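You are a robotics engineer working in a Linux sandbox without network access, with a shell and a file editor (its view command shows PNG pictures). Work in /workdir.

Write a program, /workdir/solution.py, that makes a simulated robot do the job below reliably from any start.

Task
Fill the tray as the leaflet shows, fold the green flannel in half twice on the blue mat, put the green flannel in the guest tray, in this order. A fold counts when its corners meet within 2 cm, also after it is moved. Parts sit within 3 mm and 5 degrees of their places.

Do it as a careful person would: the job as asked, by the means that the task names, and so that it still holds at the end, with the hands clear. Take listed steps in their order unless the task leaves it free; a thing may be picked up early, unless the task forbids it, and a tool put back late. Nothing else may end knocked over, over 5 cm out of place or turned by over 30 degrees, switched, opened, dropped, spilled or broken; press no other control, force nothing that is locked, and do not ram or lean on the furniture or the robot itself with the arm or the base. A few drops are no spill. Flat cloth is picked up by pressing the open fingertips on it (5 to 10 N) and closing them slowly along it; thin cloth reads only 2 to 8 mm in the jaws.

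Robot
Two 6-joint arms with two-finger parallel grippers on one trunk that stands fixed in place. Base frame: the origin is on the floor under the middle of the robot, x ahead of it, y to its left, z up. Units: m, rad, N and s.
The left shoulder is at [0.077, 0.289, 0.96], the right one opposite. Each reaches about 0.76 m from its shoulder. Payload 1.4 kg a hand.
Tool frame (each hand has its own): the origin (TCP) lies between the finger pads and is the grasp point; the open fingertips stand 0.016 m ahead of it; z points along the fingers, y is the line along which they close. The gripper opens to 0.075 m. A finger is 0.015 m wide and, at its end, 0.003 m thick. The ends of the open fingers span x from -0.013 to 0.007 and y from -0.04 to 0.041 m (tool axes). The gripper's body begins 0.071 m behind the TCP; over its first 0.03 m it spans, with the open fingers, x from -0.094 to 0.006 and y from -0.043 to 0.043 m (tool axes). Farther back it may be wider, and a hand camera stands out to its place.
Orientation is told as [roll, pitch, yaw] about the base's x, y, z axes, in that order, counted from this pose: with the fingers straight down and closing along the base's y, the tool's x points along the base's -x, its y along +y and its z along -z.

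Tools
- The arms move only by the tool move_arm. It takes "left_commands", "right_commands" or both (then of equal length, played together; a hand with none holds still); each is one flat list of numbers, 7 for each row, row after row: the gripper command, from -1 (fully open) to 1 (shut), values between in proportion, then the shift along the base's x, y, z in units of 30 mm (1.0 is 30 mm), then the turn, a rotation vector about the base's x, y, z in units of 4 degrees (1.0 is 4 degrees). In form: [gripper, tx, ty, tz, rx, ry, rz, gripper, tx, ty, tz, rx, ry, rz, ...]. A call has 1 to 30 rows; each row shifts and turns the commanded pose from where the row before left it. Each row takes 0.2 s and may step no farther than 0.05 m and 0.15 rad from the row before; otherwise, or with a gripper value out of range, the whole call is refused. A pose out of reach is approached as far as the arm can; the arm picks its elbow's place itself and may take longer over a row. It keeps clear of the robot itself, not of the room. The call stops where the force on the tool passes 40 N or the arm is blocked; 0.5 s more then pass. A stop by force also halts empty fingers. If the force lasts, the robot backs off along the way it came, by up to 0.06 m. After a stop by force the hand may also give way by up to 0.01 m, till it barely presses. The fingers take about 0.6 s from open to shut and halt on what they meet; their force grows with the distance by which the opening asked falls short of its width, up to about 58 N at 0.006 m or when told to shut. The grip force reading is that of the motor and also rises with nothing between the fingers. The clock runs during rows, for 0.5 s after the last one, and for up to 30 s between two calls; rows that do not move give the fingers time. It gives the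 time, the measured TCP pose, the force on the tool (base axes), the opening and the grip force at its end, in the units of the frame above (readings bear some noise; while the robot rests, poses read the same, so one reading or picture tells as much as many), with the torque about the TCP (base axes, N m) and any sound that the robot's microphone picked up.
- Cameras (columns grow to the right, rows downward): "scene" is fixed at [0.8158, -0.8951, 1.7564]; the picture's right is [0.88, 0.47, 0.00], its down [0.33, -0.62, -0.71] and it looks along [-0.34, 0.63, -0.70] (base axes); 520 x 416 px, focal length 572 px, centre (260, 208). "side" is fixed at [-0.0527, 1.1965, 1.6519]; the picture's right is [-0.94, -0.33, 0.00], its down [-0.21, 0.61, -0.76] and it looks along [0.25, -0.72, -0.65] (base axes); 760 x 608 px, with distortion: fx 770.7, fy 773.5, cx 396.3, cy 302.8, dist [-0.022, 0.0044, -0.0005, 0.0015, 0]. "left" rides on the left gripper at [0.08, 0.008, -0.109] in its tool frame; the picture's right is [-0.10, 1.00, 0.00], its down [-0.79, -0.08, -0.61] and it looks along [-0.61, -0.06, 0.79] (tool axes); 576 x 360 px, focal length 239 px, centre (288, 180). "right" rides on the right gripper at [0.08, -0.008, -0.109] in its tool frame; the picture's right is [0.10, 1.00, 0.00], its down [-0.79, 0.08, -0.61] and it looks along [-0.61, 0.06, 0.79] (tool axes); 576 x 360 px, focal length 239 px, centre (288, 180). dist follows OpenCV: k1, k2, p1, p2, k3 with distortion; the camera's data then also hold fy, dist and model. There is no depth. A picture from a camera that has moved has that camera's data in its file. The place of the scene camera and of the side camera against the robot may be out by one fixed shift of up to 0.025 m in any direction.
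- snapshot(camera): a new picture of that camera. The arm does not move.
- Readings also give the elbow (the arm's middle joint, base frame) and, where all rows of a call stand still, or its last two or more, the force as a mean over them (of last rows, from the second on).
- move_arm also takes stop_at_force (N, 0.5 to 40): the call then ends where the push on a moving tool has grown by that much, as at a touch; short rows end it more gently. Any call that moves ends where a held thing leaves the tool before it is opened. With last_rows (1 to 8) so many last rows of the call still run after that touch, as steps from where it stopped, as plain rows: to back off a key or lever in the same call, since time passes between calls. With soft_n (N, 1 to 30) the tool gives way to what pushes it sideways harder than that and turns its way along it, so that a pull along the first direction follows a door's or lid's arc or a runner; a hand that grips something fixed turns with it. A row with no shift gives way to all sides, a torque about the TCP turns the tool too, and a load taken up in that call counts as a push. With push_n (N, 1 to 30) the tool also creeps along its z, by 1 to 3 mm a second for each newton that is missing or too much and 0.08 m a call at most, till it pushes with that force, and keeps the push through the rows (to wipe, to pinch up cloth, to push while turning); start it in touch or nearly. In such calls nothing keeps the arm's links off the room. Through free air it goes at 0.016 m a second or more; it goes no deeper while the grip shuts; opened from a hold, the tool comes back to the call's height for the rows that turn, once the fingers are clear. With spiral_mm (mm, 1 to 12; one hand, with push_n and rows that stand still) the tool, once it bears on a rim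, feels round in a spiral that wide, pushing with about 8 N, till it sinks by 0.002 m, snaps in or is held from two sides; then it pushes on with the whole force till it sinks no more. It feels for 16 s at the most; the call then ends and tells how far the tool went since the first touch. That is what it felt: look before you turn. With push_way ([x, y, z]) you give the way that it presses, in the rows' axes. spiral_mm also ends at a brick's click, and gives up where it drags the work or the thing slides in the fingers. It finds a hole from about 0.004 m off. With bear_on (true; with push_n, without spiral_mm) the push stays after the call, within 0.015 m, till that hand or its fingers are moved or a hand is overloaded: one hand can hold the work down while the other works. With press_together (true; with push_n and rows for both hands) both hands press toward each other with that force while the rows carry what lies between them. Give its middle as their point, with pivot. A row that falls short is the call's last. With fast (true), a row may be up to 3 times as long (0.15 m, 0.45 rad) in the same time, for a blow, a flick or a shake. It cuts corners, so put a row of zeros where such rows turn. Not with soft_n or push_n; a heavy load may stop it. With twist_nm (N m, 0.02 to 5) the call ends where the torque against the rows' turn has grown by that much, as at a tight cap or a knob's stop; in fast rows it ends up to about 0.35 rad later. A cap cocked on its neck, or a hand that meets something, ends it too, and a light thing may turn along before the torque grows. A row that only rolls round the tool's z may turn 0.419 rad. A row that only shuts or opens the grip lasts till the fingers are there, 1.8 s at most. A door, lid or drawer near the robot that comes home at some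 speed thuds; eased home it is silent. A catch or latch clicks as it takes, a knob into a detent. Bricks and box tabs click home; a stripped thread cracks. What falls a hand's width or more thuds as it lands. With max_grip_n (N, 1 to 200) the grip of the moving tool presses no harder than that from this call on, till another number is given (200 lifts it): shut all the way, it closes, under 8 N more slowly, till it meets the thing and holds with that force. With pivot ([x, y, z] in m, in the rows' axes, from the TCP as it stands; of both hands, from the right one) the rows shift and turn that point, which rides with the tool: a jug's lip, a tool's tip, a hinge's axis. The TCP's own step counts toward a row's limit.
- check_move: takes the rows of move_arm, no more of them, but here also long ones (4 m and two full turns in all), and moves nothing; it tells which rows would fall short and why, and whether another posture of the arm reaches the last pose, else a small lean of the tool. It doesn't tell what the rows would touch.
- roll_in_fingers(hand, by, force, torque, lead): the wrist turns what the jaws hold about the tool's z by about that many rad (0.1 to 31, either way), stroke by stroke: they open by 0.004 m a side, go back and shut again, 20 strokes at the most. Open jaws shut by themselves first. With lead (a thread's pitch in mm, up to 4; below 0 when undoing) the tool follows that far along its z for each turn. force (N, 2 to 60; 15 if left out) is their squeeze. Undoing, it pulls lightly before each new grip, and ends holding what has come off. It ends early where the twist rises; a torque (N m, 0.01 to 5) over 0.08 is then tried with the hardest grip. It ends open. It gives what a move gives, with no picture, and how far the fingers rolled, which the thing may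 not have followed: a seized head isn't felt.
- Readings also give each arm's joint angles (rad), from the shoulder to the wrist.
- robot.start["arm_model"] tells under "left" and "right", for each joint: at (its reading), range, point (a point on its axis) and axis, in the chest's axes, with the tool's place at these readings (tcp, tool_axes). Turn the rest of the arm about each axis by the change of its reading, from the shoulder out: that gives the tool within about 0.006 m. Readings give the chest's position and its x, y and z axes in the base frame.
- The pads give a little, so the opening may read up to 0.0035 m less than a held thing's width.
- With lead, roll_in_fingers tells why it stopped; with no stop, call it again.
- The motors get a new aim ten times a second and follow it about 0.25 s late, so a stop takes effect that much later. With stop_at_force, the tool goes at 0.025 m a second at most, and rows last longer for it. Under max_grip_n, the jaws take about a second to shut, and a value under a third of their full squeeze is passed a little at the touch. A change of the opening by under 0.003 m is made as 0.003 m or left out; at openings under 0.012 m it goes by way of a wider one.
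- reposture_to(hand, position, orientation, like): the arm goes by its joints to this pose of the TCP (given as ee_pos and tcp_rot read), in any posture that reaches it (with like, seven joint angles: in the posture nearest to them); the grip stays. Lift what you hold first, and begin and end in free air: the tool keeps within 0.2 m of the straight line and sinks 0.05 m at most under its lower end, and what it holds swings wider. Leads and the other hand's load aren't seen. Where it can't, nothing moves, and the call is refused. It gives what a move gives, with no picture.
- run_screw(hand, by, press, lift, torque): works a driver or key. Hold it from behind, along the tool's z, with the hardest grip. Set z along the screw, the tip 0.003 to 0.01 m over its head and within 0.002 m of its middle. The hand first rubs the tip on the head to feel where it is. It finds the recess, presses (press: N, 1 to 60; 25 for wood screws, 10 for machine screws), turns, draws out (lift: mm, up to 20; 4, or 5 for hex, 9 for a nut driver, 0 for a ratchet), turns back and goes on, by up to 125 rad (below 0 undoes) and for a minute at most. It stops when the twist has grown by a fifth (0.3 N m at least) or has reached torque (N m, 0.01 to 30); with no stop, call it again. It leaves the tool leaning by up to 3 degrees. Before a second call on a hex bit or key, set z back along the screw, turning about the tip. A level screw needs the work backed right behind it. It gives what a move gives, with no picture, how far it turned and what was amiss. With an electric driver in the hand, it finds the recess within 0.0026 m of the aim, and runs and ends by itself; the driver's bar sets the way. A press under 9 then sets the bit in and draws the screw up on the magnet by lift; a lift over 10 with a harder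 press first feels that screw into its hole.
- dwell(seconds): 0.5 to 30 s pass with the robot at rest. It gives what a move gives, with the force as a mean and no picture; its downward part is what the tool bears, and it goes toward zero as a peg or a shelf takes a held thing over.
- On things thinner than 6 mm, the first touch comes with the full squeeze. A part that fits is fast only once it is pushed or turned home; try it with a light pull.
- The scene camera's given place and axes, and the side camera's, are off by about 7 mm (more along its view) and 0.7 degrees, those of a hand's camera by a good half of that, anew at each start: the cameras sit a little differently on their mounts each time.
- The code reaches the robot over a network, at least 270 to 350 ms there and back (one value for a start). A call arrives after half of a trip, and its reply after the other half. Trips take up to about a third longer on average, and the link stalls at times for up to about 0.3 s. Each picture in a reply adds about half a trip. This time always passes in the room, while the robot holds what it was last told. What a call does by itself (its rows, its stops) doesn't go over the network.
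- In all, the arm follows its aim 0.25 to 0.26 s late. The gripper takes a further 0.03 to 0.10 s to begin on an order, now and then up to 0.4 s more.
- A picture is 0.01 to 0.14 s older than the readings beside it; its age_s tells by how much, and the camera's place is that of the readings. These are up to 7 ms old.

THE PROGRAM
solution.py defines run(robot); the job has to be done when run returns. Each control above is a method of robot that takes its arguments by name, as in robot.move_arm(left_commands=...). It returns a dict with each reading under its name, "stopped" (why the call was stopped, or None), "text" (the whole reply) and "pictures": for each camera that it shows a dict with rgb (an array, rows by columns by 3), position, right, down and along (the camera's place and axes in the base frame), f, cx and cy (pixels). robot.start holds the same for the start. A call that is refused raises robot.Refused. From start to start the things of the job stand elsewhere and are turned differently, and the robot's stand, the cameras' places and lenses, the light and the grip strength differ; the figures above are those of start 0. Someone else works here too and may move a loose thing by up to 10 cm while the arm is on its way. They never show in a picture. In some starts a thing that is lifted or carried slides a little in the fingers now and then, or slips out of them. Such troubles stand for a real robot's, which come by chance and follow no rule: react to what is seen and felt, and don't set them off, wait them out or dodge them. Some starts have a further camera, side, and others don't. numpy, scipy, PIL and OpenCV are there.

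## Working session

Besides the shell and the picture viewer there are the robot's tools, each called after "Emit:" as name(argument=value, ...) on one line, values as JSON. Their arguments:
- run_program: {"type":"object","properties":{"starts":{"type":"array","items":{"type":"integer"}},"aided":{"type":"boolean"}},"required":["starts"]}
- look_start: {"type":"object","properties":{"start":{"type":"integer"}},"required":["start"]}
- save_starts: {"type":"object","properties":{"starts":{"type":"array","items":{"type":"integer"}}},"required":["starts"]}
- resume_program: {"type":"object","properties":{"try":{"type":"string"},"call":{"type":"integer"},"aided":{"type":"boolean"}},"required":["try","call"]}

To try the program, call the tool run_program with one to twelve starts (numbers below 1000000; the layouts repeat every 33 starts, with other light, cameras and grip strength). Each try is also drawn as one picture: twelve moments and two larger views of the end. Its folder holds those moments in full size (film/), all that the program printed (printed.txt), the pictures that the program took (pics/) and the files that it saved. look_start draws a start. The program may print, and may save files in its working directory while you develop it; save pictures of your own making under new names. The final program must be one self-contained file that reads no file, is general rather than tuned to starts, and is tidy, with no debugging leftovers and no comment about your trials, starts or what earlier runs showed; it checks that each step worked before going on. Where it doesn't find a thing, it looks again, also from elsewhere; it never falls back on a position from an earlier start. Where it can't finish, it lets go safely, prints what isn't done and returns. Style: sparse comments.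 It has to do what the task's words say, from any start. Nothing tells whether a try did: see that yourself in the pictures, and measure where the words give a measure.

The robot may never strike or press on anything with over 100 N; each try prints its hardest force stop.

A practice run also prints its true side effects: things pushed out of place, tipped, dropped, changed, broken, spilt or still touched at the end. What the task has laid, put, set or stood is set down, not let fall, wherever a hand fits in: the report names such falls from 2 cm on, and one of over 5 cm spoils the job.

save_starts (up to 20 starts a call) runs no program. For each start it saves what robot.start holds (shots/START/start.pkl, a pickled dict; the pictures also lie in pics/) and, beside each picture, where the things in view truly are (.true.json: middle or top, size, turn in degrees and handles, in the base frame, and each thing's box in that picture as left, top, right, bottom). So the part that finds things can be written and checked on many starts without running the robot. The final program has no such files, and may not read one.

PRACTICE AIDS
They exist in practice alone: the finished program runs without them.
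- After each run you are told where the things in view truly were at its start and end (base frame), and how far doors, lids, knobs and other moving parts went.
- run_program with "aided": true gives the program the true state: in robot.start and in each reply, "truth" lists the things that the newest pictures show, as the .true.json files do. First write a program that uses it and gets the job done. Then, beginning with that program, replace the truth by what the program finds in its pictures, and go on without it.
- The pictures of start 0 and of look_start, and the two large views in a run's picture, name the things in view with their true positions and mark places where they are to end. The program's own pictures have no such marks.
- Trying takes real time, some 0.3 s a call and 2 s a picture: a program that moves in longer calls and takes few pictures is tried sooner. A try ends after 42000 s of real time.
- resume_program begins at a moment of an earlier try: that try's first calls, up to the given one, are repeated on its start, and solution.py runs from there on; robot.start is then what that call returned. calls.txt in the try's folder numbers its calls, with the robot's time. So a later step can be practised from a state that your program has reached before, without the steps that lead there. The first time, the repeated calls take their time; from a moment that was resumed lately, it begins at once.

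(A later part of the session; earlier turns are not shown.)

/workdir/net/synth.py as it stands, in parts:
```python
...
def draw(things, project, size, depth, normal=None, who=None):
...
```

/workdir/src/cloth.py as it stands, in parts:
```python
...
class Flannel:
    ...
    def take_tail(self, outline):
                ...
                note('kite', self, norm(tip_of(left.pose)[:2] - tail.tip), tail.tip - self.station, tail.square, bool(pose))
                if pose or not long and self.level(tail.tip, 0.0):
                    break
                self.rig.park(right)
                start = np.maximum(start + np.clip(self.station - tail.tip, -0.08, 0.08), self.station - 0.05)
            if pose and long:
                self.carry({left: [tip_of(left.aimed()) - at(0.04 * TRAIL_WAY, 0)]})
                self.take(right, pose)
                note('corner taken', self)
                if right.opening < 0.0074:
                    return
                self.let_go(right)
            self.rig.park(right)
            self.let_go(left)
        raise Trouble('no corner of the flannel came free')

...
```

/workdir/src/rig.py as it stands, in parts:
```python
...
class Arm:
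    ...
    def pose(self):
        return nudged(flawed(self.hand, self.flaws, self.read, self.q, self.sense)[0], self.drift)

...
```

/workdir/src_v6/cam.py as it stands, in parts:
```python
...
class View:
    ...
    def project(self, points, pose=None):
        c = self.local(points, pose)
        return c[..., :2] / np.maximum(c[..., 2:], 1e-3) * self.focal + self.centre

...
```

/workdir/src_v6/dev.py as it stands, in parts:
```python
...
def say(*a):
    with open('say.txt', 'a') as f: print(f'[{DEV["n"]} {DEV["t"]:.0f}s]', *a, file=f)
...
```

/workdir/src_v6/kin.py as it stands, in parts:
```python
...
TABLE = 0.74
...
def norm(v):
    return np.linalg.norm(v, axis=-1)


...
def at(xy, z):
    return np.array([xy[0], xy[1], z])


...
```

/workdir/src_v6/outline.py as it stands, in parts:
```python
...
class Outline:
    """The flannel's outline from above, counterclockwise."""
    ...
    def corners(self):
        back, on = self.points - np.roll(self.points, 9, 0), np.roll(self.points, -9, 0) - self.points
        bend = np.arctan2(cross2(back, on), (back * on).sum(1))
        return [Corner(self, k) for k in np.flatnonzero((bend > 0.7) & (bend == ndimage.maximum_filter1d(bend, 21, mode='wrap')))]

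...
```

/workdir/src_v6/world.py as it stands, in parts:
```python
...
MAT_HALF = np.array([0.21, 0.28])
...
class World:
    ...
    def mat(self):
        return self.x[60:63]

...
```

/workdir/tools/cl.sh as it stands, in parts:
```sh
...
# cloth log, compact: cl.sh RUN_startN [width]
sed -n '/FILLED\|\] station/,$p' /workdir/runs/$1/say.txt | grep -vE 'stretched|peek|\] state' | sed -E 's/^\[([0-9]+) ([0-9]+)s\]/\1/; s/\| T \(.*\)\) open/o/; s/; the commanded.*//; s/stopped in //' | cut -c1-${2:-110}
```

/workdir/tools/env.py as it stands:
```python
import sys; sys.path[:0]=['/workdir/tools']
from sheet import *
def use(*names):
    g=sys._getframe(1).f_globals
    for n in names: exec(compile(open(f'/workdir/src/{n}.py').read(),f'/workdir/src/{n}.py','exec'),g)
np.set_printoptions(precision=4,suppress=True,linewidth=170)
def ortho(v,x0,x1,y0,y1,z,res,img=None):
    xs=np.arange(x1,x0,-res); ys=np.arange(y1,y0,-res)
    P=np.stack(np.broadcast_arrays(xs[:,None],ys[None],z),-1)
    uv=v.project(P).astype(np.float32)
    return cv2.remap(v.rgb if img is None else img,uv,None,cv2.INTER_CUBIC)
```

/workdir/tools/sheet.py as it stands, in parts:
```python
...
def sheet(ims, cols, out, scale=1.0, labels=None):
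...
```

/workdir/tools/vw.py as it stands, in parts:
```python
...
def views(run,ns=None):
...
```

```bash
cd /workdir; for s in 79 81 86 95 97; do echo == $s; sed -n '/FILLED/,$p' runs/048_start$s/say.txt | grep -vE 'stretched|peek|\] state|STOP|over bay|packet taken|laid|near taken|still corner|down2|end taken|\] down' | sed -E 's/^\[([0-9]+) ([0-9]+)s\]/\2/; s/\| T \(.*\)\) open [0-9.]+//; s/; the commanded.*//; s/quad .*//; s/picked/P/; s/corner taken/R/; s/trailed/TR/; s/True/T/g; s/False/F/g; s/ +/ /g' | cut -c1-100 | awk '{printf "%s ;; ", $0} END {print ""}' | sed -E 's/\| r [0-9] \([-0-9,]*\) w[0-9.]+ ;; ([0-9]+ P)/;; \1/g' | cut -c1-3300; done
```

```text
== 79
951 FILLED [] ;; 953 station [0.3799 0.15 ] [0.3199 0.0447] ;; 967 SURVEY None 208  ;; 986 P (101,176) F | l 3 (3,-3,2) w7.7 ;; 1002 kite 362 (-40,69) T T | l 3 (-3,3,1) w6.6 ;; 1023 R | l 3 (-2,4,1) w6.6 | r 1 (3,-7,16) w6.2 ;; 1054 TR F 722 ;; 1068 P (12,169) T | l 0 (13,-1,-2) w3.5 | r 1 (-11,-3,13) w6.1 ;; 1097 TR T 832 | r 1 (-11,-3,13) w6.1 ;; 1115 SURVEY [(2,-24) (-18,291)] 832  ;; 1190 strip ((-16,14),(143,9),(164,330),(8,333))  ;; 1243 STATE F2 ((1,-3),(15,9),(16,5)) z(3,9,26,21) max 18  ;; 1314 STATE HOP m>b 52 ((3,1),(16,-12),(10,-10)) z(11,17,31,26) max 20  ;; 1331 TROUBLE Trouble('the left hand cannot pinch the flannel where it lies') [move_packet take hover ;; 1346 SURVEY None 309  ;; 1359 P top (-16,-169) T | l 0 (-6,2,-4) w4.3 ;; 1375 kite 380 (34,-22) T T | l 0 (4,2,-6) w3.8 ;; 1401 R | l 0 (3,2,-6) w3.8 | r 2 (3,-8,-3) w4.7 ;; 1438 TR F 623 | r 2 (-1,-6,-4) w4.7 ;; 1469 SURVEY None 703  ;; 1489 P (186,-47) T | l 2 (4,2,-1) w4.9 ;; 1505 kite 344 (50,14) T T | l 2 (2,-4,-2) w4.8 ;; 1526 R | l 2 (1,-4,-3) w4.8 | r 0 (-9,-2,9) w6.2 ;; 1557 TR F 509 ;; 1576 P (17,176) T | l 3 (-0,-1,-1) w5.2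 | r 0 (-6,-6,8) w5.9 ;; 1604 TR T 901 | r 0 (-6,-6,7) w5.7 ;; 1622 SURVEY [(-9,-0) (3,317)] 901  ;; 1704 strip ((-18,14),(126,6),(155,330),(-13,331))  ;; 1762 STATE F2 ((-10,-1),(27,25),(56,61)) z(4,6,49,14) max 91  ;; 1805 SURVEY None 277  ;; 1819 P top (-29,7) T | l 2 (-2,9,-29) w6.2 ;; 1837 kite 276 (119,55) T F | l 2 (-4,-30,-0) w6.0 ;; 1862 P (119,55) T | l 1 (3,1,-1) w5.2 ;; 1879 kite 291 (40,82) T T | l 1 (3,-4,-1) w4.6 ;; 1906 P (40,82) T | l 3 (94,45,-8) w6.8 ;; 1922 kite 301 (-4,118) T T | l 3 (38,-104,7) w6.5 ;; 1965 P (-4,118) T | l 0 (3,-0,-3) w5.9 ;; 1981 kite 351 (26,18) T T | l 0 (1,-3,-3) w5.9 ;; 1997 R | l 0 (1,-3,-4) w5.9 ;; 2029 P (26,18) T | l 2 (-3,-0,-4) w8.7 ;; 2047 kite 233 (58,143) T F | l 2 (-1,-3,-5) w8.5 ;; 2063 TROUBLE Trouble('no corner of the flannel came free') [fold_twice lay_out spread take_tail]  ;; 2065 cpu 78.253207888 ;; 
== 81
1048 FILLED [] ;; 1050 station [0.295 0.2581] [0.1698 0.2461] ;; 1060 SURVEY None 267  ;; 1079 P (83,306) T | l 3 (-2,-3,0) w2.5 ;; 1096 kite 406 (11,-29) T T | l 3 (-2,1,1) w1.6 ;; 1116 R | l 3 (-1,1,1) w1.6 ;; 1152 P (11,-29) T | l 1 (6,-23,0) w8.3 ;; 1170 kite 352 (16,28) T T | l 1 (-14,16,-6) w6.9 ;; 1186 R | l 1 (-14,17,-4) w6.9 | r 3 (-0,-22,8) w3.7 ;; 1227 TR F 485 ;; 1251 P (68,230) T | l 2 (-2,6,13) w4.8 | r 3 (-9,-20,3) w3.7 ;; 1280 TR T 959 | r 3 (-9,-19,3) w3.7 ;; 1298 SURVEY [(-44,12) (3,325)] 959  ;; 1352 TROUBLE Trouble('the lower half does not lie flat') [fold_twice fold_once] | l 1 (-3,8,0) w3.9  ;; 1399 SURVEY [(17,-10) (-4,303)] 627  ;; 1485 strip ((9,14),(161,7),(181,330),(23,334))  ;; 1534 STATE F2 ((2,1),(7,18),(-15,18)) z(3,9,42,30) max 24  ;; 1607 STATE HOP m>b 52 ((-6,-1),(14,-18),(10,-1)) z(11,17,35,26) max 26  ;; 1611 TROUBLE Trouble('the left hand cannot pinch the flannel where it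 lies') [move_packet take hover ;; 1628 SURVEY None 288  ;; 1640 P top (-74,-66) T | l 1 (4,4,-6) w3.9 ;; 1657 kite 397 (6,-19) F T | l 1 (5,-1,-6) w3.7 ;; 1683 R | l 1 (5,-1,-6) w3.7 | r 3 (12,-38,3) w6.2 ;; 1715 TR F 544 ;; 1731 P (29,171) T | l 0 (-3,1,-3) w4.1 | r 3 (-20,-40,-11) w6.0 ;; 1765 TR F 421 ;; 1780 P (50,319) T | l 1 (-2,0,6) w5.3 | r 3 (-22,-33,-12) w6.0 ;; 1809 TR F 306 ;; 1829 P (178,283) T | l 2 (10,-14,-7) w7.1 | r 3 (-22,-35,-12) w6.0 ;; 1859 TR F 302 ;; 1873 P (227,279) T | l 2 (11,-18,-6) w4.1 | r 3 (-23,-34,-11) w6.0 ;; 1907 TR F 306 | r 3 (-23,-35,-11) w6.0 ;; 1934 SURVEY None 294  ;; 1950 P (110,-4) F | l 3 (2,-15,-3) w4.4 ;; 1968 kite 391 (-29,18) T T | l 3 (-6,7,-4) w4.4 ;; 1985 R | l 3 (-5,7,-4) w4.4 | r 1 (6,-15,8) w4.1 ;; 2017 TR F 509 ;; 2032 P (68,193) T | l 2 (15,-15,-12) w4.1 | r 1 (-8,-14,4) w4.1 ;; 2062 TR T 950 | r 1 (-8,-12,3) w4.1 ;; 2084 SURVEY [(-22,52) (51,356)] 950  ;; 2149 TROUBLE Trouble('the lower half does not lie flat') [fold_twice fold_once] | l 3 (-2,11,1) w6.4 ;; 2186 cpu 88.90706098 ;; 
== 86
835 FILLED [] ;; 837 station [0.295 0.239] [0.1857 0.187 ] ;; 846 SURVEY None 251  ;; 863 P (7,255) T | l 3 (-10,-1,-5) w6.8 ;; 880 kite 367 (-41,67) T F | l 3 (-7,3,-6) w6.8 ;; 903 kite 367 (-12,20) T T | l 3 (-7,4,-5) w6.5 ;; 924 R | l 3 (-4,3,-7) w6.8 | r 1 (-2,-10,5) w6.5 ;; 954 TR F 694 ;; 968 P (33,159) T | l 0 (-8,-1,7) w3.6 | r 1 (-11,-3,2) w6.5 ;; 997 TR F 835 ;; 1015 P (-7,304) T | l 3 (-9,-0,11) w6.5 | r 1 (-11,-3,2) w6.1 ;; 1048 TR F 360 ;; 1066 P (47,114) T | l 2 (-23,-22,-2) w6.1 | r 1 (-10,-4,2) w6.1 ;; 1095 TR F 654 ;; 1113 P (57,301) T | l 3 (-13,-4,-1) w5.8 | r 1 (-11,-3,2) w6.1 ;; 1140 TR F 374 | r 1 (-10,-3,3) w5.8 ;; 1171 SURVEY None 421  ;; 1189 P (274,-14) T | l 1 (-38,-20,15) w5.4 ;; 1205 kite 380 (27,-9) T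 T | l 1 (-30,36,9) w5.0 ;; 1226 R | l 1 (-32,36,11) w5.0 | r 3 (-3,-20,11) w5.0 ;; 1256 TR F 565 | r 3 (-13,-17,3) w5.0 ;; 1286 SURVEY None 539  ;; 1304 P (222,-30) F | l 3 (-8,1,20) w6.5 ;; 1324 kite 345 (137,-26) T T | l 3 (-16,3,19) w6.1 ;; 1347 R | l 3 (-13,4,20) w6.1 ;; 1374 P (137,-26) T | l 1 (-31,-17,-2) w8.3 ;; 1390 kite 231 (98,122) T F | l 1 (12,-66,7) w7.6 ;; 1417 P (98,122) T | l 3 (7,-49,-11) w10.4 ;; 1440 P top (98,122) T | l 3 (-13,-83,-22) w6.1 ;; 1460 kite 294 (54,72) T F | l 0 (-3,-22,-21) w4.3 ;; 1487 P (54,72) T | l 2 (-4,-0,6) w2.5 ;; 1503 kite 418 (-21,-28) F T | l 2 (-7,-0,6) w2.5 ;; 1522 R | l 2 (-6,1,6) w2.5 | r 0 (1,-11,14) w5.8 ;; 1554 TR F 429 ;; 1573 P (63,98) T | l 1 (48,31,-9) w6.5 | r 0 (-13,-8,8) w3.2 ;; 1601 TR T 874 | r 0 (-13,-8,7) w3.2 ;; 1623 SURVEY [(-10,49) (23,362)] 874  ;; 1695 strip ((24,-3),(179,1),(189,326),(29,322))  ;; 1744 STATE F2 ((10,-3),(-6,29),(-12,19)) z(3,8,42,29) max 36  ;; 1823 STATE HOP m>b 52 ((-7,2),(26,5),(15,8)) z(11,16,36,23) max 33  ;; 1837 TROUBLE Trouble('the left hand cannot pinch the flannel where it lies') [move_packet take hover ;; 1866 SURVEY None 255  ;; 1877 P top (-69,-113) T | l 1 (5,24,1) w5.8 ;; 1894 kite 360 (-1,29) T T | l 1 (19,-3,-6) w2.5 ;; 1910 R | l 1 (22,1,-1) w2.9 | r 3 (-25,7,-8) w5.8 ;; 1941 TR F 638 ;; 1960 P (29,189) T | l 2 (-5,2,6) w2.9 | r 3 (-22,23,-12) w5.8 ;; 1988 TR F 685 ;; 2007 P (-12,210) T | l 1 (-6,3,0) w5.8 | r 3 (-22,23,-13) w5.8 ;; 2035 TR F 399 ;; 2048 P top (288,255) T | l 1 (19,1,-15) w6.8 | r 3 (-22,23,-11) w5.8 ;; 2077 TR F 370 ;; 2096 P (145,210) T | l 2 (0,28,-13) w4.7 | r 3 (-22,23,-11) w5.8 ;; 2130 TR F 308 | r 3 (-23,23,-11) w5.8 ;; 2155 SURVEY None 272  ;; 2175 P (119,25) F | l 3 (-33,-10,-1) w3.6 ;; 2193 kite 342 (72,2) F T | l 3 (-23,28,-19) w2.5 ;; 2208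 R | l 3 (-14,43,-12) w2.5 ;; 2236 P (72,2) F | l 1 (1,-34,3) w7.2 ;; 2252 kite 304 (65,51) T T | l 1 (-6,-33,7) w6.8 ;; 2291 P (65,51) T | l 3 (-6,-0,4) w6.5 ;; 2310 kite 334 (45,30) T T | l 3 (-6,2,6) w6.1 ;; 2324 R | l 3 (-5,3,7) w6.1 | r 1 (-2,-15,1) w3.2 ;; 2354 TR F 467 ;; 2373 P (32,141) T | l 0 (27,4,5) w6.8 | r 1 (-6,-12,-2) w2.9 ;; 2406 TR T 977 | r 1 (-7,-11,-0) w2.9 ;; 2423 SURVEY [(-33,26) (6,339)] 977  ;; 2508 strip ((54,-25),(214,3),(175,322),(15,301))  ;; 2555 STATE F2 ((1,-1),(7,31),(27,44)) z(3,17,46,20) max 52  ;; 2588 cpu 97.29841354300001 ;; 
== 95
802 FILLED [] ;; 804 station [0.3335 0.1956] [0.2735 0.1436] ;; 818 SURVEY None 225  ;; 842 P (147,244) F | l 3 (-0,0,0) w6.6 ;; 861 kite 370 (-25,44) F T | l 3 (1,1,1) w6.5 ;; 882 R | l 3 (2,2,1) w6.5 | r 1 (10,-36,1) w6.0 ;; 912 TR F 519 ;; 932 P (75,211) T | l 2 (-2,-1,-0) w5.1 | r 1 (-8,-35,-4) w4.6 ;; 960 TR T 882 | r 1 (-9,-32,-9) w4.5 ;; 982 SURVEY [(31,-48) (-8,265)] 882  ;; 1057 strip ((-4,10),(156,5),(156,330),(-2,327))  ;; 1119 STATE F2 ((11,4),(-6,27),(-7,13)) z(3,10,31,9) max 29  ;; 1187 STATE HOP m>b 52 ((-4,-3),(21,4),(7,11)) z(11,19,31,23) max 26  ;; 1202 TROUBLE Trouble('the left hand cannot pinch the flannel where it lies') [move_packet take hover ;; 1216 SURVEY None 288  ;; 1228 P top (-15,-116) T | l 2 (-5,12,-13) w5.1 ;; 1245 kite 388 (-43,39) T F | l 2 (10,6,-18) w4.7 ;; 1267 kite 385 (-13,19) F T | l 2 (14,5,-16) w4.6 ;; 1287 R | l 2 (13,9,-14) w4.6 | r 0 (6,-14,18) w6.0 ;; 1317 TR F 463 ;; 1331 P (54,156) T | l 1 (-3,-8,-3) w8.0 | r 0 (-15,-9,14) w5.8 ;; 1366 TR F 437 ;; 1380 P (119,362) T | l 2 (-3,-1,4) w3.4 | r 0 (-16,-9,15) w5.7 ;; 1408 TR F 310 ;; 1426 P (162,287) T | l 3 (4,-7,-6) w7.2 | r 0 (-15,-9,15) w5.7 ;; 1454 TR F 281 ;; 1472 P (284,312) T | l 2 (-13,25,-18) w5.0 | r 0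 (-15,-9,15) w5.6 ;; 1503 TR F 288 | r 0 (-15,-9,15) w5.6 ;; 1538 SURVEY None 305  ;; 1556 TROUBLE Trouble('the flannel is not in the fingers') [fold_twice lay_out spread take_tail pick] ;; 1575 SURVEY None 311  ;; 1588 P (246,305) F | l 2 (-6,6,-5) w3.9 ;; 1605 kite 404 (34,-46) T T | l 2 (-8,19,-4) w3.7 ;; 1624 R | l 2 (-8,19,-3) w3.7 | r 0 (-2,-21,3) w6.0 ;; 1661 TR F 516 ;; 1681 P (42,191) T | l 1 (-2,-4,-3) w7.2 | r 0 (-6,-19,-6) w3.6 ;; 1708 TR F 515 ;; 1727 P (318,263) T | l 3 (2,-1,16) w6.3 | r 0 (-6,-19,-6) w3.6 ;; 1764 TR F 496 | r 0 (-6,-18,-6) w3.6 ;; 1790 SURVEY None 517  ;; 1808 P (59,353) F | l 2 (-5,-1,-2) w6.6 ;; 1825 kite 398 (7,-24) F T | l 2 (-3,3,-3) w4.1 ;; 1846 R | l 2 (-3,4,-3) w4.1 | r 0 (-10,-0,3) w6.0 ;; 1882 TR F 419 | r 0 (-3,-8,-0) w4.0 ;; 1913 SURVEY None 380  ;; 1931 P (132,14) T | l 0 (53,-58,-9) w7.2 ;; 1947 kite 303 (5,113) T F | l 0 (56,-48,-21) w6.9 ;; 1987 P (5,113) T | l 2 (-3,2,-1) w5.0 ;; 2008 kite 320 (92,19) F T | l 2 (2,-0,-2) w5.0 ;; 2041 P (92,19) F | l 0 (-28,-24,-4) w7.2 ;; 2060 kite 245 (121,86) F F | l 3 (2,-17,-26) w6.6 ;; 2095 P (121,86) F | l 2 (-3,5,2) w4.2 ;; 2113 kite 347 (29,22) F T | l 2 (5,-4,3) w4.2 ;; 2129 R | l 2 (6,-4,4) w4.2 | r 0 (4,2,-3) w3.7 ;; 2161 TR F 543 | r 0 (2,7,-2) w3.7 ;; 2192 SURVEY None 528  ;; 2211 P (216,-10) T | l 0 (16,-1,-3) w5.6 ;; 2227 kite 374 (15,2) T T | l 0 (10,-10,-2) w5.4 ;; 2247 R | l 0 (10,-10,-3) w5.4 | r 2 (5,-24,1) w6.0 ;; 2277 TR F 494 ;; 2301 P (22,195) T | l 3 (-2,-1,8) w6.3 | r 2 (-3,-19,-12) w5.4 ;; 2329 TR T 987 | r 2 (-5,-20,-10) w3.6 ;; 2351 TROUBLE Trouble('the flannel does not come to lie open') [fold_twice lay_out]  ;; 2352 cpu 84.997973573 ;; 
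== 97
1078 FILLED [] ;; 1080 station [0.295 0.2562] [0.2723 0.2442] ;; 1090 SURVEY None 245  ;; 1105 P (20,270) T | l 3 (-39,9,4) w2.9 ;; 1123 kite 359 (-24,63) T F | l 3 (54,-56,-10) w2.5 ;; 1146 kite 357 (-5,17) T T | l 3 (42,-64,-6) w2.5 ;; 1172 R | l 3 (58,-45,-9) w2.5 | r 1 (2,-23,-2) w4.3 ;; 1208 TR F 578 ;; 1224 P (32,154) T | l 0 (-1,7,20) w2.9 | r 1 (-7,-18,-7) w4.3 ;; 1253 TR T 734 | r 1 (-6,-18,-6) w4.3 ;; 1270 SURVEY [(33,-23) (0,291)] 734  ;; 1348 strip ((27,-10),(175,4),(174,326),(23,317))  ;; 1402 STATE F2 ((2,-8),(-9,32),(-14,38)) z(5,6,31,28) max 49  ;; 1442 SURVEY None 267  ;; 1453 P top (30,3) T | l 3 (-36,-0,14) w4.7 ;; 1469 kite 294 (7,124) F F | l 3 (-31,22,22) w4.7 ;; 1505 P (7,124) F | l 2 (-50,8,-5) w4.0 ;; 1527 kite 387 (-67,68) F F | l 2 (48,-25,14) w4.0 ;; 1553 kite 347 (35,34) F F | l 2 (46,-24,20) w4.0 ;; 1579 kite 355 (-10,36) F T | l 2 (48,-22,15) w4.0 ;; 1597 R | l 2 (47,-23,15) w4.0 | r 0 (-44,-10,-4) w3.2 ;; 1634 TR F 568 | r 0 (4,-8,-40) w2.9 ;; 1665 SURVEY None 548  ;; 1680 P (288,388) F | l 2 (3,-2,3) w2.2 ;; 1697 kite 392 (36,-29) T T | l 2 (2,-2,-2) w2.2 ;; 1718 R | l 2 (3,-2,-2) w2.2 ;; 1757 P (36,-29) T | l 0 (5,-14,-2) w7.2 ;; 1773 kite 296 (82,54) F F | l 0 (10,-11,-3) w7.2 ;; 1810 P (82,54) F | l 2 (1,-1,18) w4.3 ;; 1826 kite 339 (15,51) T F | l 2 (-3,-3,17) w4.0 ;; 1850 kite 358 (18,-32) T T | l 2 (0,-1,18) w4.0 ;; 1876 R | l 2 (-1,-2,18) w4.0 | r 0 (-1,-24,-2) w5.0 ;; 1918 TR F 421 | r 0 (-5,-20,-11) w5.0 ;; 1954 SURVEY None 426  ;; 1973 P (154,-36) T | l 0 (1,-21,-1) w4.0 ;; 1991 kite 377 (38,-15) T T | l 0 (-15,18,0) w4.0 ;; 2012 R | l 0 (-15,20,0) w4.0 | r 2 (3,-26,16) w4.7 ;; 2044 TR F 457 ;; 2065 P (78,226) T | l 1 (-3,-1,-1) w4.7 | r 2 (-15,-25,8) w4.0 ;; 2093 TR T 711 | r 2 (-14,-25,8) w3.6 ;; 2111 SURVEY [(70,-9) (-6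,298)] 711  ;; 2203 strip ((8,8),(166,4),(180,331),(20,331))  ;; 2257 STATE F2 ((-3,-5),(-1,30),(-7,20)) z(3,11,31,23) max 35  ;; 2288 cpu 89.586023218 ;; 
```

```bash
cd /workdir/tools; cat > n10.py <<'E'
import sys, glob, re, numpy as np
for run in sys.argv[1:]:
  rows = []
  for d in sorted(glob.glob(f'../runs/{run}_start*')):
    cur = None; first = True
    for line in open(d + '/say.txt'):
        if '] corner taken' in line:
            m = re.search(r'\| r (\d) (\S+) w(\S+)', line); l = re.search(r'\| l (\d) (\S+) w(\S+)', line)
            if not m: cur = None; continue
            cur = [d.split('start')[1] + ('*' if first else ' '), 'L%s%s' % (l[1], l[2]) if l else '', 'R%s%s w%s' % m.groups()]; rows.append(cur)
        elif cur and '] trailed' in line:
            m = re.search(r'trailed (\w)\w+ (\d+)', line); cur.append(m[1] + m[2]); first = False
        elif cur and '] picked' in line and '| r' in line:
            l = re.search(r'\| l (\d) (\S+) w(\S+)', line)
            if l: cur.append('l%s/%.0f' % (l[1], np.linalg.norm(eval(l[2])[:2])))
        elif 'SURVEY' in line: cur = None
  print(run)
  for r in rows:
    if len(r) > 3: print(r[0].ljust(4), r[1].ljust(16), r[2].ljust(21), ' '.join(r[3:]))
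E
python n10.py 047 048
```

```text
047
1*   L3(1,3,-2)       R1(4,-22,3) w4.4      F527 l0/4 F669 l3/2 F373
1    L3(-1,-7,43)     R1(3,-18,13) w4.6     F569 l2/4 T909
1    L2(2,-5,16)      R0(7,-73,-5) w4.2     F688 l1/2 F626 l2/1 F368 l1/52 F322 l2/17 F379
12*  L3(68,-8,1)      R1(1,-1,2) w6.5       F561 l3/4 F433
12   L3(16,-10,22)    R1(-3,3,0) w5.8       F584 l0/2 T926
12   L3(29,-14,-10)   R1(-6,-1,4) w6.5      F541 l2/3 F830 l3/1 F384 l3/88 F358
12   L1(26,63,-1)     R3(-3,-2,17) w6.1     F611 l0/2 T815
13*  L3(1,3,-8)       R1(6,-14,-3) w6.1     F571 l0/9 F743 l3/3 F405
13   L3(23,-21,14)    R1(2,15,-11) w6.8     F526 l2/13 F573 l3/1 F339 l3/4 F321
13   L1(-2,-3,28)     R3(2,-7,8) w7.1       F554 l0/0 F430 l2/33 T903
14*  L1(14,7,-8)      R3(3,-10,-1) w6.9     F527 l0/1 T1092
14   L1(-12,10,21)    R3(5,-11,5) w3.7      F500
16*  L3(2,-1,-2)      R1(10,-30,9) w4.5     F616 l2/2 T898
16   L3(15,18,-22)    R1(-5,-1,7) w6.7      F585 l0/0 T843
17*  L3(3,3,-2)       R1(-3,-26,12) w4.4    F612 l0/2 T832
17   L2(94,-17,8)     R0(7,-21,1) w3.7      F535 l3/10 T934
19*  L3(5,9,-10)      R1(-1,-5,30) w4.1     F692 l0/13 T871
19   L1(-7,2,5)       R3(-15,-6,17) w7.0    F536 l2/6 F596 l1/6 F436
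19   L1(20,-17,2)     R3(2,-2,-3) w3.8      F493 l2/8 F637 l1/6 F319 l2/3 F327 l2/16 F323
27*  L3(4,-0,7)       R1(3,-10,13) w4.3     F566 l0/0 F541
27   L3(-8,19,26)     R1(7,-13,8) w4.3      F442 l2/1 T975
27   L3(-0,20,-22)    R1(6,-18,3) w3.6      F533 l0/3 T921
3*   L3(-11,9,1)      R1(7,-8,10) w4.3      F524 l0/3 F567 l2/4 T1002
3    L0(5,-8,15)      R2(6,-9,4) w3.8       F543 l1/1 T864
31*  L3(12,7,-8)      R1(-4,-21,13) w5.8    F629 l0/1 T802
31   L3(3,-3,-3)      R1(1,-10,4) w3.1      F439 l0/5 F1006 l3/5 F453 l3/8 F482 l3/5 F490
31   L3(-4,-2,43)     R1(-1,-15,11) w2.7    F411 l2/20 T846
4*   L3(14,-2,-3)     R1(1,3,4) w6.1        F720 l0/6 F808 l2/49 T564
4    L0(-28,7,38)     R2(9,-14,0) w5.4      F516 l1/5 T1019
7*   L3(-5,4,10)      R1(-3,-45,12) w6.5    F537
7    L3(2,-3,8)       R1(-2,-3,5) w6.8      F584
7    L1(-32,13,23)    R3(-21,-8,0) w7.2     F406 l0/6 F406 l1/39 F386 l1/34 F326 l2/35 F312
7    L1(7,-4,2)       R3(2,-11,4) w5.3      F595 l0/3 T910
048
66*  L3(2,3,7)        R1(3,-3,2) w4.8       F633 l0/1 T803
66   L1(37,26,-20)    R3(3,-21,-5) w3.4     F614 l1/1 F496 l0/62 F812 l2/6 F738 l1/1 F391
66   L1(5,-8,39)      R3(-3,-0,-0) w6.0     F555 l2/0 F686 l1/2 F327 l1/12 F328 l2/59 F277
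66   L3(3,-1,2)       R1(-30,-7,-9) w3.7    F624 l0/4 F633 l3/0 F338
66   L1(-8,7,-1)      R3(2,-10,11) w2.6     F505 l0/3 T887
68*  L3(9,-3,-3)      R1(-6,14,14) w4.3     F572 l0/1 T904
68   L0(6,-4,-5)      R2(15,-27,6) w4.5     F337
68   L2(0,-0,-2)      R0(7,-11,-1) w6.0     F533 l1/24 T887
68   L1(10,-8,15)     R3(-9,1,16) w4.7      F552
71*  L3(2,1,-1)       R1(-17,-11,-2) w6.4   F514 l2/4 T702
71   L0(2,-4,4)       R2(-10,-40,-2) w6.2   F624 l3/5 F547 l0/4 F381
71   L2(1,-2,-0)      R0(1,-13,-3) w6.7     F573 l3/4 T884
74*  L3(79,-24,-7)    R1(3,-20,-2) w4.1     F622 l0/4 F700 l3/2 F370 l3/14 F372 l2/24 F466
74   L1(-38,-7,3)     R3(-1,-5,-2) w3.8     F515 l2/5 T893
74   L2(-17,13,-2)    R0(2,-23,-2) w4.1     F544 l1/5 T907
74   L3(3,-6,19)      R1(0,-25,-2) w6.5     F517 l2/4 F395 l3/2 F320 l3/1 F326 l2/43 F254
74   L3(-1,-1,-5)     R1(-20,-8,16) w3.8    F550 l3/3 F471 l3/4 F494 l3/12 F478 l3/10 F480
74   L3(-3,-10,-11)   R1(5,-22,5) w4.6      F385 l3/1 F426 l0/60 F403 l3/6 F542 l0/5 T878
79*  L3(-2,4,1)       R1(3,-7,16) w6.2      F722 l0/13 T832
79   L0(3,2,-6)       R2(3,-8,-3) w4.7      F623
79   L2(1,-4,-3)      R0(-9,-2,9) w6.2      F509 l3/1 T901
81*  L1(-14,17,-4)    R3(-0,-22,8) w3.7     F485 l2/6 T959
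81   L1(5,-1,-6)      R3(12,-38,3) w6.2     F544 l0/3 F421 l1/2 F306 l2/17 F302 l2/21 F306
81   L3(-5,7,-4)      R1(6,-15,8) w4.1      F509 l2/21 T950
86*  L3(-4,3,-7)      R1(-2,-10,5) w6.5     F694 l0/8 F835 l3/9 F360 l2/32 F654 l3/14 F374
86   L1(-32,36,11)    R3(-3,-20,11) w5.0    F565
86   L2(-6,1,6)       R0(1,-11,14) w5.8     F429 l1/57 T874
86   L1(22,1,-1)      R3(-25,7,-8) w5.8     F638 l2/5 F685 l1/7 F399 l1/19 F370 l2/28 F308
86   L3(-5,3,7)       R1(-2,-15,1) w3.2     F467 l0/27 T977
95*  L3(2,2,1)        R1(10,-36,1) w6.0     F519 l2/2 T882
95   L2(13,9,-14)     R0(6,-14,18) w6.0     F463 l1/9 F437 l2/3 F310 l3/8 F281 l2/28 F288
95   L2(-8,19,-3)     R0(-2,-21,3) w6.0     F516 l1/4 F515 l3/2 F496
95   L2(-3,4,-3)      R0(-10,-0,3) w6.0     F419
95   L2(6,-4,4)       R0(4,2,-3) w3.7       F543
95   L0(10,-10,-3)    R2(5,-24,1) w6.0      F494 l3/2 T987
97*  L3(58,-45,-9)    R1(2,-23,-2) w4.3     F578 l0/7 T734
97   L2(47,-23,15)    R0(-44,-10,-4) w3.2   F568
97   L2(-1,-2,18)     R0(-1,-24,-2) w5.0    F421
97   L0(-15,20,0)     R2(3,-26,16) w4.7     F457 l1/3 T711
```

```bash
cd /workdir/tools; cat o1.py o2.py o3.py | cut -c1-220; cat vw.py | cut -c1-200
```

```text
from vw import *
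use('rig','outline')
from c1 import tcorners
import types,os
def outline_of(run,ns,height=.005,near=None):
    V=views(run,ns); w=types.SimpleNamespace(tray=V[-1].world[0],mat=V[-1].world[1])
    return Outline(w,V,height,near),V,w
def draw(o,V,w,s=None,res=.0013):
    x0,y0=w.mat[:2]-MAT_HALF-[.05,.1]; x1,y1=x0+.48,y0+.56
    ims=[]
    for v in V:
        xs=np.arange(x1,x0,-res); ys=np.arange(y1,y0,-res)
        P=np.stack(np.broadcast_arrays(xs[:,None],ys[None],TABLE+.005),-1); uv=v.project(P)
        ims.append((ortho(v,x0,x1,y0,y1,TABLE+.005,res),v.sees(uv)&(v.local(P)[...,2]>.03),norm(P-v.pose[0])))
    D=np.array([np.where(m,d,9) for _,m,d in ims]); k=D.argmin(0); im=np.take_along_axis(np.array([i for i,_,_ in ims]),k[None,...,None],0)[0].copy()
    im=np.ascontiguousarray(np.clip(im*(170/np.percentile(im[...,1],90)),0,255).astype(np.uint8))
    px=lambda p:(int(round((y1-p[1])/res)),int(round((x1-p[0])/res)))
    if o.found:
        for p,h in zip(o.points[::2],o.hidden[::2]): cv2.circle(im,px(p),0,(255,0,0) if h else (255,255,255),-1)
        for c in o.corners(): cv2.circle(im,px(c.tip),6,(255,255,0) if c.square else (255,80,80),1)
    if s is not None and V[-1].truth and any(t['name']=='green flannel' for t in V[-1].truth):
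        for c in tcorners(V[-1],s): cv2.circle(im,px(c),2,(255,0,255),-1)
    return im
if __name__=='__main__':
    ims=[];lab=[]
    for a in sys.argv[1:]:
        run,s,ns=a.split(':')
        for n in ns.split(','):
            n=int(n); o,V,w=outline_of(f'{run}_start{s}',[n-2,n]); ims.append(draw(o,V,w,int(s))); lab.append(f'{s}:{n}')
            if os.environ.get('V'): print(s,n,[(c.tip.round(3).tolist(),round(np.degrees(c.angle)),round(c.blunt*1e3,1),round(c.bent*1e3,1),c.seen) for c in o.corners()])
    sheet(ims,min(4,len(ims)),'../v/a.png',1,lab)
from o1 import *
import re
def survey_views(run,s,n):
    V=[v for v in views(f'{run}_start{s}',range(n-5,n+1)) if v.camera=='left']
    return V[-3:]
if __name__=='__main__':
    run,tag,idx=sys.argv[1:4]; ims=[];lab=[]
    for s in sys.argv[4].split(','):
        ns=[int(m.group(1)) for l in open(f'/workdir/runs/{run}_start{s}/say.txt') for m in [re.match(r'\[(\d+) \d+s\] '+tag,l)] if m]
        for k in idx.split(','):
            if int(k)>=len(ns): continue
            n=ns[int(k)]; V=survey_views(run,s,n); w=types.SimpleNamespace(tray=V[-1].world[0],mat=V[-1].world[1]); o=Outline(w,V)
            ims.append(draw(o,V,w,int(s),.0016)); lab.append(f'{s}:{n}')
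    sheet(ims,min(5,len(ims)),'../v/a.png',1,lab)
from o2 import *
ims=[];lab=[]
for a in sys.argv[1:]:
    run,s,ns=a.split(':')
    for n in map(int,ns.split(',')):
        V=[v for v in views(f'{run}_start{s}',range(n-11,n+1)) if v.camera=='left']
        k=len(V)-1
        while k>0 and V[k].n-V[k-1].n<=2: k-=1
        V=V[k:]; w=types.SimpleNamespace(tray=V[-1].world[0],mat=V[-1].world[1]); o=Outline(w,V)
        ims.append(draw(o,V,w,int(s),.0016)); lab.append(f'{s}:{n}')
sheet(ims,min(5,len(ims)),'../v/a.png',1,lab)
from env import *
use('kin','cam','world')
def views(run,ns=None):
    out=[]
    with open((glob.glob(f'/workdir/runs/{run}/views.pkl') or glob.glob(f'/workdir/runs/{run}*/views.pkl'))[0],'rb') as f:
        while True:
            try: d=pickle.load(f)
            except EOFError: break
            if ns is not None and d['n'] not in ns: continue
            v=object.__new__(View); v.__dict__.update(d); v.maps={}; v.rgb=cv2.imdecode(d['png'],1)
            v.colour = v.rgb.astype(np.float32) + 4
            v.light = v.colour[..., 0] + v.colour[..., 1]
            v.blue = (v.colour[..., 2] - v.colour[..., 0]) / (1.5 * np.percentile(v.colour[::4, ::4], 75))
            v.free = np.ones(v.rgb.shape[:2], np.uint8)
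            logs=np.log(cv2.GaussianBlur(v.colour,(0,0),0.8)); v.hues=(logs[...,1:2]-logs[...,::2]-getattr(v,'cast',0)).astype(np.float32)
            if hasattr(v,'mount'): v.mask_gripper(v.mount,v.opening)
            out.append(v)
    return out
def tile(v,w=400,h=260):
    im=v.rgb
    if v.camera in('scene','side'):
        t=[t for t in v.truth or [] if t['name']=='green flannel']
        c=v.project(np.array(t[0]['centre']) if t else np.array([.38,.33,.8]))
        s=0.5*v.focal[0]/norm(v.pose[0]-[.38,.33,.8])/h*1.1
        return cv2.warpAffine(im,np.array([[s,0,c[0]-s*w/2],[0,s,c[1]-s*h/2]]),(w,h),flags=cv2.WARP_INVERSE_MAP|cv2.INTER_CUBIC)
    return cv2.resize(im,(w,round(w*360/576)),interpolation=cv2.INTER_AREA)
if __name__=='__main__':
    V=views(sys.argv[1],[int(n) for n in sys.argv[2].split(',') if n] if ',' in sys.argv[2] else range(int(sys.argv[2]),int(sys.argv[3])+1))
    if ',' in sys.argv[2]: ns=[int(n) for n in sys.argv[2].split(',') if n]; V=[v for v in V if v.n in ns]
    else:
        lo,hi=int(sys.argv[2]),int(sys.argv[3])
        cams=sys.argv[4].split(',') if len(sys.argv)>4 else None
        V=[v for v in V if lo<=v.n<=hi and (cams is None or v.camera in cams)]
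    V=V[:24]
    sheet([tile(v) for v in V],min(4,len(V)),'/workdir/v/a.png',1,[f'{v.n} {v.camera}' for v in V]); print([v.n for v in V])
```

```bash
cd /workdir/tools; cat > o4.py <<'E'
from o2 import *
from vw import tile
# failed second trails: scene at 'stretched' + mosaic
ims=[];lab=[]; cases=[]
for run in sys.argv[1].split(','):
  for d in sorted(glob.glob(f'../runs/{run}_start*')):
    s=d.split('start')[1]; k=None
    for line in open(d+'/say.txt'):
        n=int(re.match(r'\[(\d+)',line)[1]) if line.startswith('[') else 0
        if '] corner taken' in line: k=0
        elif '] stretched' in line: ns=n
        elif k is not None and '] trailed' in line:
            k+=1
            if k==int(sys.argv[2]) and sys.argv[3] in line: cases.append((run,s,ns,n))
        elif 'SURVEY' in line: k=None
print(len(cases))
for run,s,ns,n in cases[int(sys.argv[4]):int(sys.argv[4])+12]:
    A=views(f'{run}_start{s}',range(ns,n+1)); V=[v for v in A if v.camera=='left'][-3:]
    w=types.SimpleNamespace(tray=V[-1].world[0],mat=V[-1].world[1]); o=Outline(w,V)
    im=draw(o,V,w,int(s),.0019); h=im.shape[0]
    v=[v for v in A if v.camera=='scene'][0]; c=v.project(at(w.mat[:2]-MAT_HALF+[.0,.2],TABLE+.17)); sc=.5*v.focal[0]/norm(v.pose[0]-[.38,.33,.8])/h
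    t=cv2.warpAffine(v.rgb,np.array([[sc,0,c[0]-sc*90],[0,sc,c[1]-sc*h/2]]),(180,h),flags=cv2.WARP_INVERSE_MAP|cv2.INTER_CUBIC)
    ims.append(np.hstack([t,im])); lab.append(f'{run}:{s}:{n}')
sheet(ims,3,'../v/a.png',1,lab)
E
python o4.py 048 2 False 0
```

```text
13Traceback (most recent call last):
  File "/workdir/tools/o4.py", line 20, in <module>
    im=draw(o,V,w,int(s),.0019); h=im.shape[0]
  File "/workdir/tools/o1.py", line 22, in draw
    for c in tcorners(V[-1],s): cv2.circle(im,px(c),2,(255,0,255),-1)
             ~~~~~~~~^^^^^^^^^
  File "/workdir/tools/c1.py", line 3, in tcorners
    t=[t for t in v.truth if t['name']=='green flannel'][0]; T=truth(s); tray=np.array(T['blue mat']['top'])-[.025,.425,0]
                                                                                       ~^^^^^^^^^^^^
KeyError: 'blue mat'
```

```bash
cd /workdir/tools; sed -i 's/draw(o,V,w,int(s),.0019)/draw(o,V,w,int(s)%33,.0019)/' o4.py; python o4.py 048 2 False 0 && echo ok
```

```text
13
ok
```

View /workdir/v/a.png

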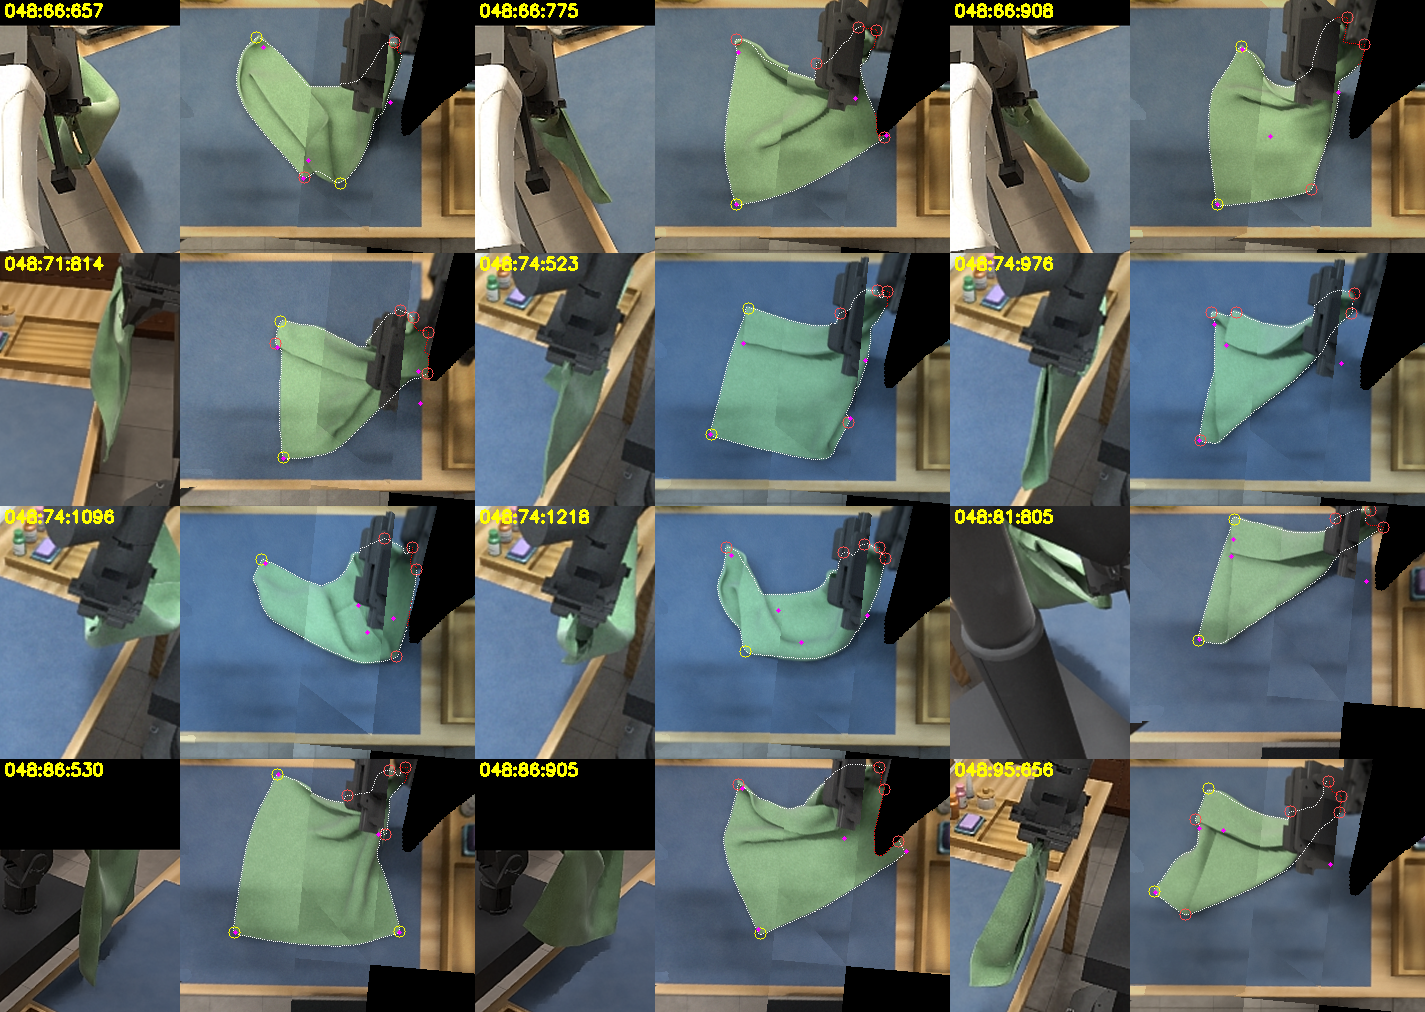

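```bash
cd /workdir; grep -h -B7 "does not lie flat" runs/048_start*/say.txt | grep -E "laid|near taken|flat|SURVEY" | cut -c1-210; echo; grep -h -B2 "not in the fingers" runs/048_start*/say.txt | cut -c1-170; grep -h -B3 -A3 "blocked" runs/048_start86/say.txt | cut -c1-200; grep -n "def fake_fill" -A22 src/z10.py
```

```text
[1280 3005s] SURVEY [(6,-22) (-23,292)] 878 | T ((600,469,3),(500,248,112),(329,208,3),(294,523,5)) open 0.74
[1289 3036s] near taken | T ((584,492,3),(486,258,49),(353,204,17),(314,512,12)) open 0.71 | l 3 (-4,6,-0) w4.1 | r 2 (4,-18,11) w4.1
[1297 3051s] laid [None (322,529)] | T ((317,528,4),(353,222,17),(411,239,99),(404,543,89)) open 0.51 | l 3 (-5,9,-1) w4.1 | r 2 (-6,-17,2) w4.1
[1304 3065s] laid [None (324,531)] | T ((319,529,4),(348,223,16),(411,236,91),(404,543,89)) open 0.51 | l 3 (-5,8,-0) w4.1 | r 2 (-6,-18,2) w4.1
[1304 3065s] TROUBLE Trouble('the lower half does not lie flat') [fold_twice fold_once] | T ((319,529,4),(348,223,16),(411,236,91),(404,543,89)) open 0.51 | l 3 (-5,8,-0) w4.1 | r 2 (-6,-18,2) w4.1
[630 1298s] SURVEY [(-44,12) (3,325)] 959 | T ((249,269,3),(296,582,3),(522,549,11),(469,272,113)) open 0.8
[639 1321s] near taken | T ((272,252,21),(313,563,17),(504,551,9),(382,277,10)) open 0.71 | l 1 (2,7,0) w4.1 | r 0 (-3,-25,2) w4.4
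[647 1337s] laid [None (332,554)] | T ((408,261,87),(410,569,92),(330,555,7),(375,242,4)) open 0.48 | l 1 (-2,8,0) w3.9 | r 0 (-6,-24,-6) w4.4
[654 1352s] laid [None (328,555)] | T ((410,260,86),(410,568,93),(329,556,7),(366,242,4)) open 0.48 | l 1 (-3,8,0) w3.9 | r 0 (-5,-24,-5) w4.4
[654 1352s] TROUBLE Trouble('the lower half does not lie flat') [fold_twice fold_once] | T ((410,260,86),(410,568,93),(329,556,7),(366,242,4)) open 0.48 | l 1 (-3,8,0) w3.9 | r 0 (-5,-24,-5) w4.4
[928 2084s] SURVEY [(-22,52) (51,356)] 950 | T ((524,499,14),(473,280,116),(272,306,3),(343,615,3)) open 0.76
[938 2118s] near taken | T ((527,539,23),(406,288,10),(293,290,37),(360,593,12)) open 0.68 | l 3 (3,10,-0) w6.7 | r 2 (-4,-27,20) w4.6
[946 2134s] laid [None (340,564)] | T ((340,564,10),(359,251,3),(400,258,111),(410,566,92)) open 0.48 | l 3 (-3,11,1) w6.7 | r 2 (-13,-27,16) w4.6
[953 2149s] laid [None (337,564)] | T ((335,564,10),(356,251,3),(400,260,113),(408,568,92)) open 0.49 | l 3 (-2,11,1) w6.4 | r 2 (-12,-27,16) w4.6
[953 2149s] TROUBLE Trouble('the lower half does not lie flat') [fold_twice fold_once] | T ((335,564,10),(356,251,3),(400,260,113),(408,568,92)) open 0.49 | l 3 (-2,11,1) w6.4 | r 2 (-12,-27,16) w4.6

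[908 2062s] stretched 275 268 | T ((290,319,120),(213,458,331),(154,389,235),(225,176,335)) open 0.23 | l 1 (-4,9,16) w6.7 | r 3 (0,-5,18) w4.7
[919 2084s] trailed False 552 | T ((495,290,5),(580,479,9),(466,391,12),(474,181,128)) open 0.41 | r 3 (-6,-3,17) w4.7
[924 2097s] TROUBLE Trouble('the flannel is not in the fingers') [fold_twice lay_out spread pick take] | T ((495,290,5),(580,479,9),(466,391,12),(474,181,128)) open 0.41 
--
[714 1503s] trailed False 288 | T ((507,217,126),(489,398,18),(574,500,3),(492,438,9)) open 0.23 | r 0 (-15,-9,15) w5.6
[725 1538s] SURVEY None 305 | T ((637,208,30),(489,398,18),(574,500,3),(492,438,9)) open 0.29
[730 1556s] TROUBLE Trouble('the flannel is not in the fingers') [fold_twice lay_out spread take_tail pick] | T ((637,208,30),(489,398,18),(574,500,3),(492,438,9)) open 0
[1100 2508s] strip ((54,-25),(214,3),(175,322),(15,301)) | T ((355,223,20),(351,227,3),(309,540,3),(304,523,6)) open 0.51
[1106 2520s] end taken | T ((353,232,20),(349,234,3),(334,529,30),(318,525,28)) open 0.46 | l 2 (-50,14,21) w6.5
[1110 2537s] still corner (349,229) (-0,16) | T ((353,231,20),(349,234,3),(340,421,94),(349,393,89)) open 0.38 | l 2 (-48,-29,6) w5.8
[1111 2541s] STOP stopped in row 14 (left hand): the arm was blocked; the commanded pose is now the measured one [] {'left': array([0.408, 0.284, 0.774])}
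[1112 2541s] down2 (-0,2,34) 160 | T ((350,233,16),(349,234,3),(358,263,35),(375,278,18)) open 0.27 | l 3 (-33,-6,-16) w5.8
[1118 2555s] STATE F2 ((1,-1),(7,31),(27,44)) z(3,17,46,20) max 52 quad ((-53,-129),(105,-111),(79,57),(-77,41)) tray (2,1)-91.0
[1129 2588s] peek F2 1122 1124 1126 1128 ids 1 0 2 3
148:def fake_fill(rig):
149-    tray = Fixtures(rig.world)
150-    for part in kit(tray):
151-        part.put(part.seat, tray); rig.things.append(part)
152-    return rig
153-def run(robot):
154-    cloth_lab(fake_fill(begin(robot)))
```

```bash
cd /workdir/tools; cat > o5.py <<'E'
from o1 import *
ims=[];lab=[]
for run,s,n in (('048',66,1296),('048',81,646),('048',81,653),('048',81,945)):
    for v in views(f'{run}_start{s}',range(n-1,n+1)):
        if v.camera=='right':
            w=types.SimpleNamespace(tray=v.world[0],mat=v.world[1]); o=Outline(w,[v])
            im=draw(o,[v],w,s%33,.0013)[150:,180:]
            ims.append(cv2.resize(v.rgb,(460,288))); lab.append(f'{s}:{n}')
            big=np.zeros((288,460,3),np.uint8); big[:im.shape[0],:im.shape[1]]=im[:288,:460]; ims.append(big); lab.append('')
            print([(c.tip.round(3).tolist(),round(np.degrees(c.angle)),round(c.blunt*1e3,1),round(c.bent*1e3,1),c.seen) for c in o.corners()])
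sheet(ims,4,'../v/a.png',.8,lab)
E
python o5.py && echo ok
```

```text
[([0.377, 0.244], 84, np.float64(2.1), np.float64(0.3), False), ([0.509, 0.282], 104, np.float64(3.4), np.float64(0.5), False), ([0.53, 0.66], 6, np.float64(54.7), np.float64(0.6), False), ([0.47, 0.529], 198, np.float64(40.7), np.float64(3.1), False), ([0.441, 0.568], 92, np.float64(1.2), np.float64(0.4), False), ([0.334, 0.554], 91, np.float64(1.3), np.float64(1.0), True)]
[([0.368, 0.241], 82, np.float64(4.8), np.float64(0.3), False), ([0.501, 0.278], 106, np.float64(2.2), np.float64(0.6), False), ([0.517, 0.611], 4, np.float64(48.7), np.float64(0.6), False), ([0.469, 0.522], 232, np.float64(1.4), np.float64(4.4), False), ([0.437, 0.571], 90, np.float64(0.9), np.float64(0.4), False), ([0.33, 0.557], 86, np.float64(1.5), np.float64(1.1), True)]
[([0.361, 0.249], 90, np.float64(2.1), np.float64(0.7), False), ([0.506, 0.285], 113, np.float64(2.1), np.float64(0.6), False), ([0.528, 0.64], 20, np.float64(67.0), np.float64(1.9), False), ([0.472, 0.549], 172, np.float64(11.1), np.float64(2.0), False), ([0.439, 0.571], 92, np.float64(3.3), np.float64(0.3), False), ([0.34, 0.58], 66, np.float64(1.5), np.float64(1.5), True)]
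ok
```

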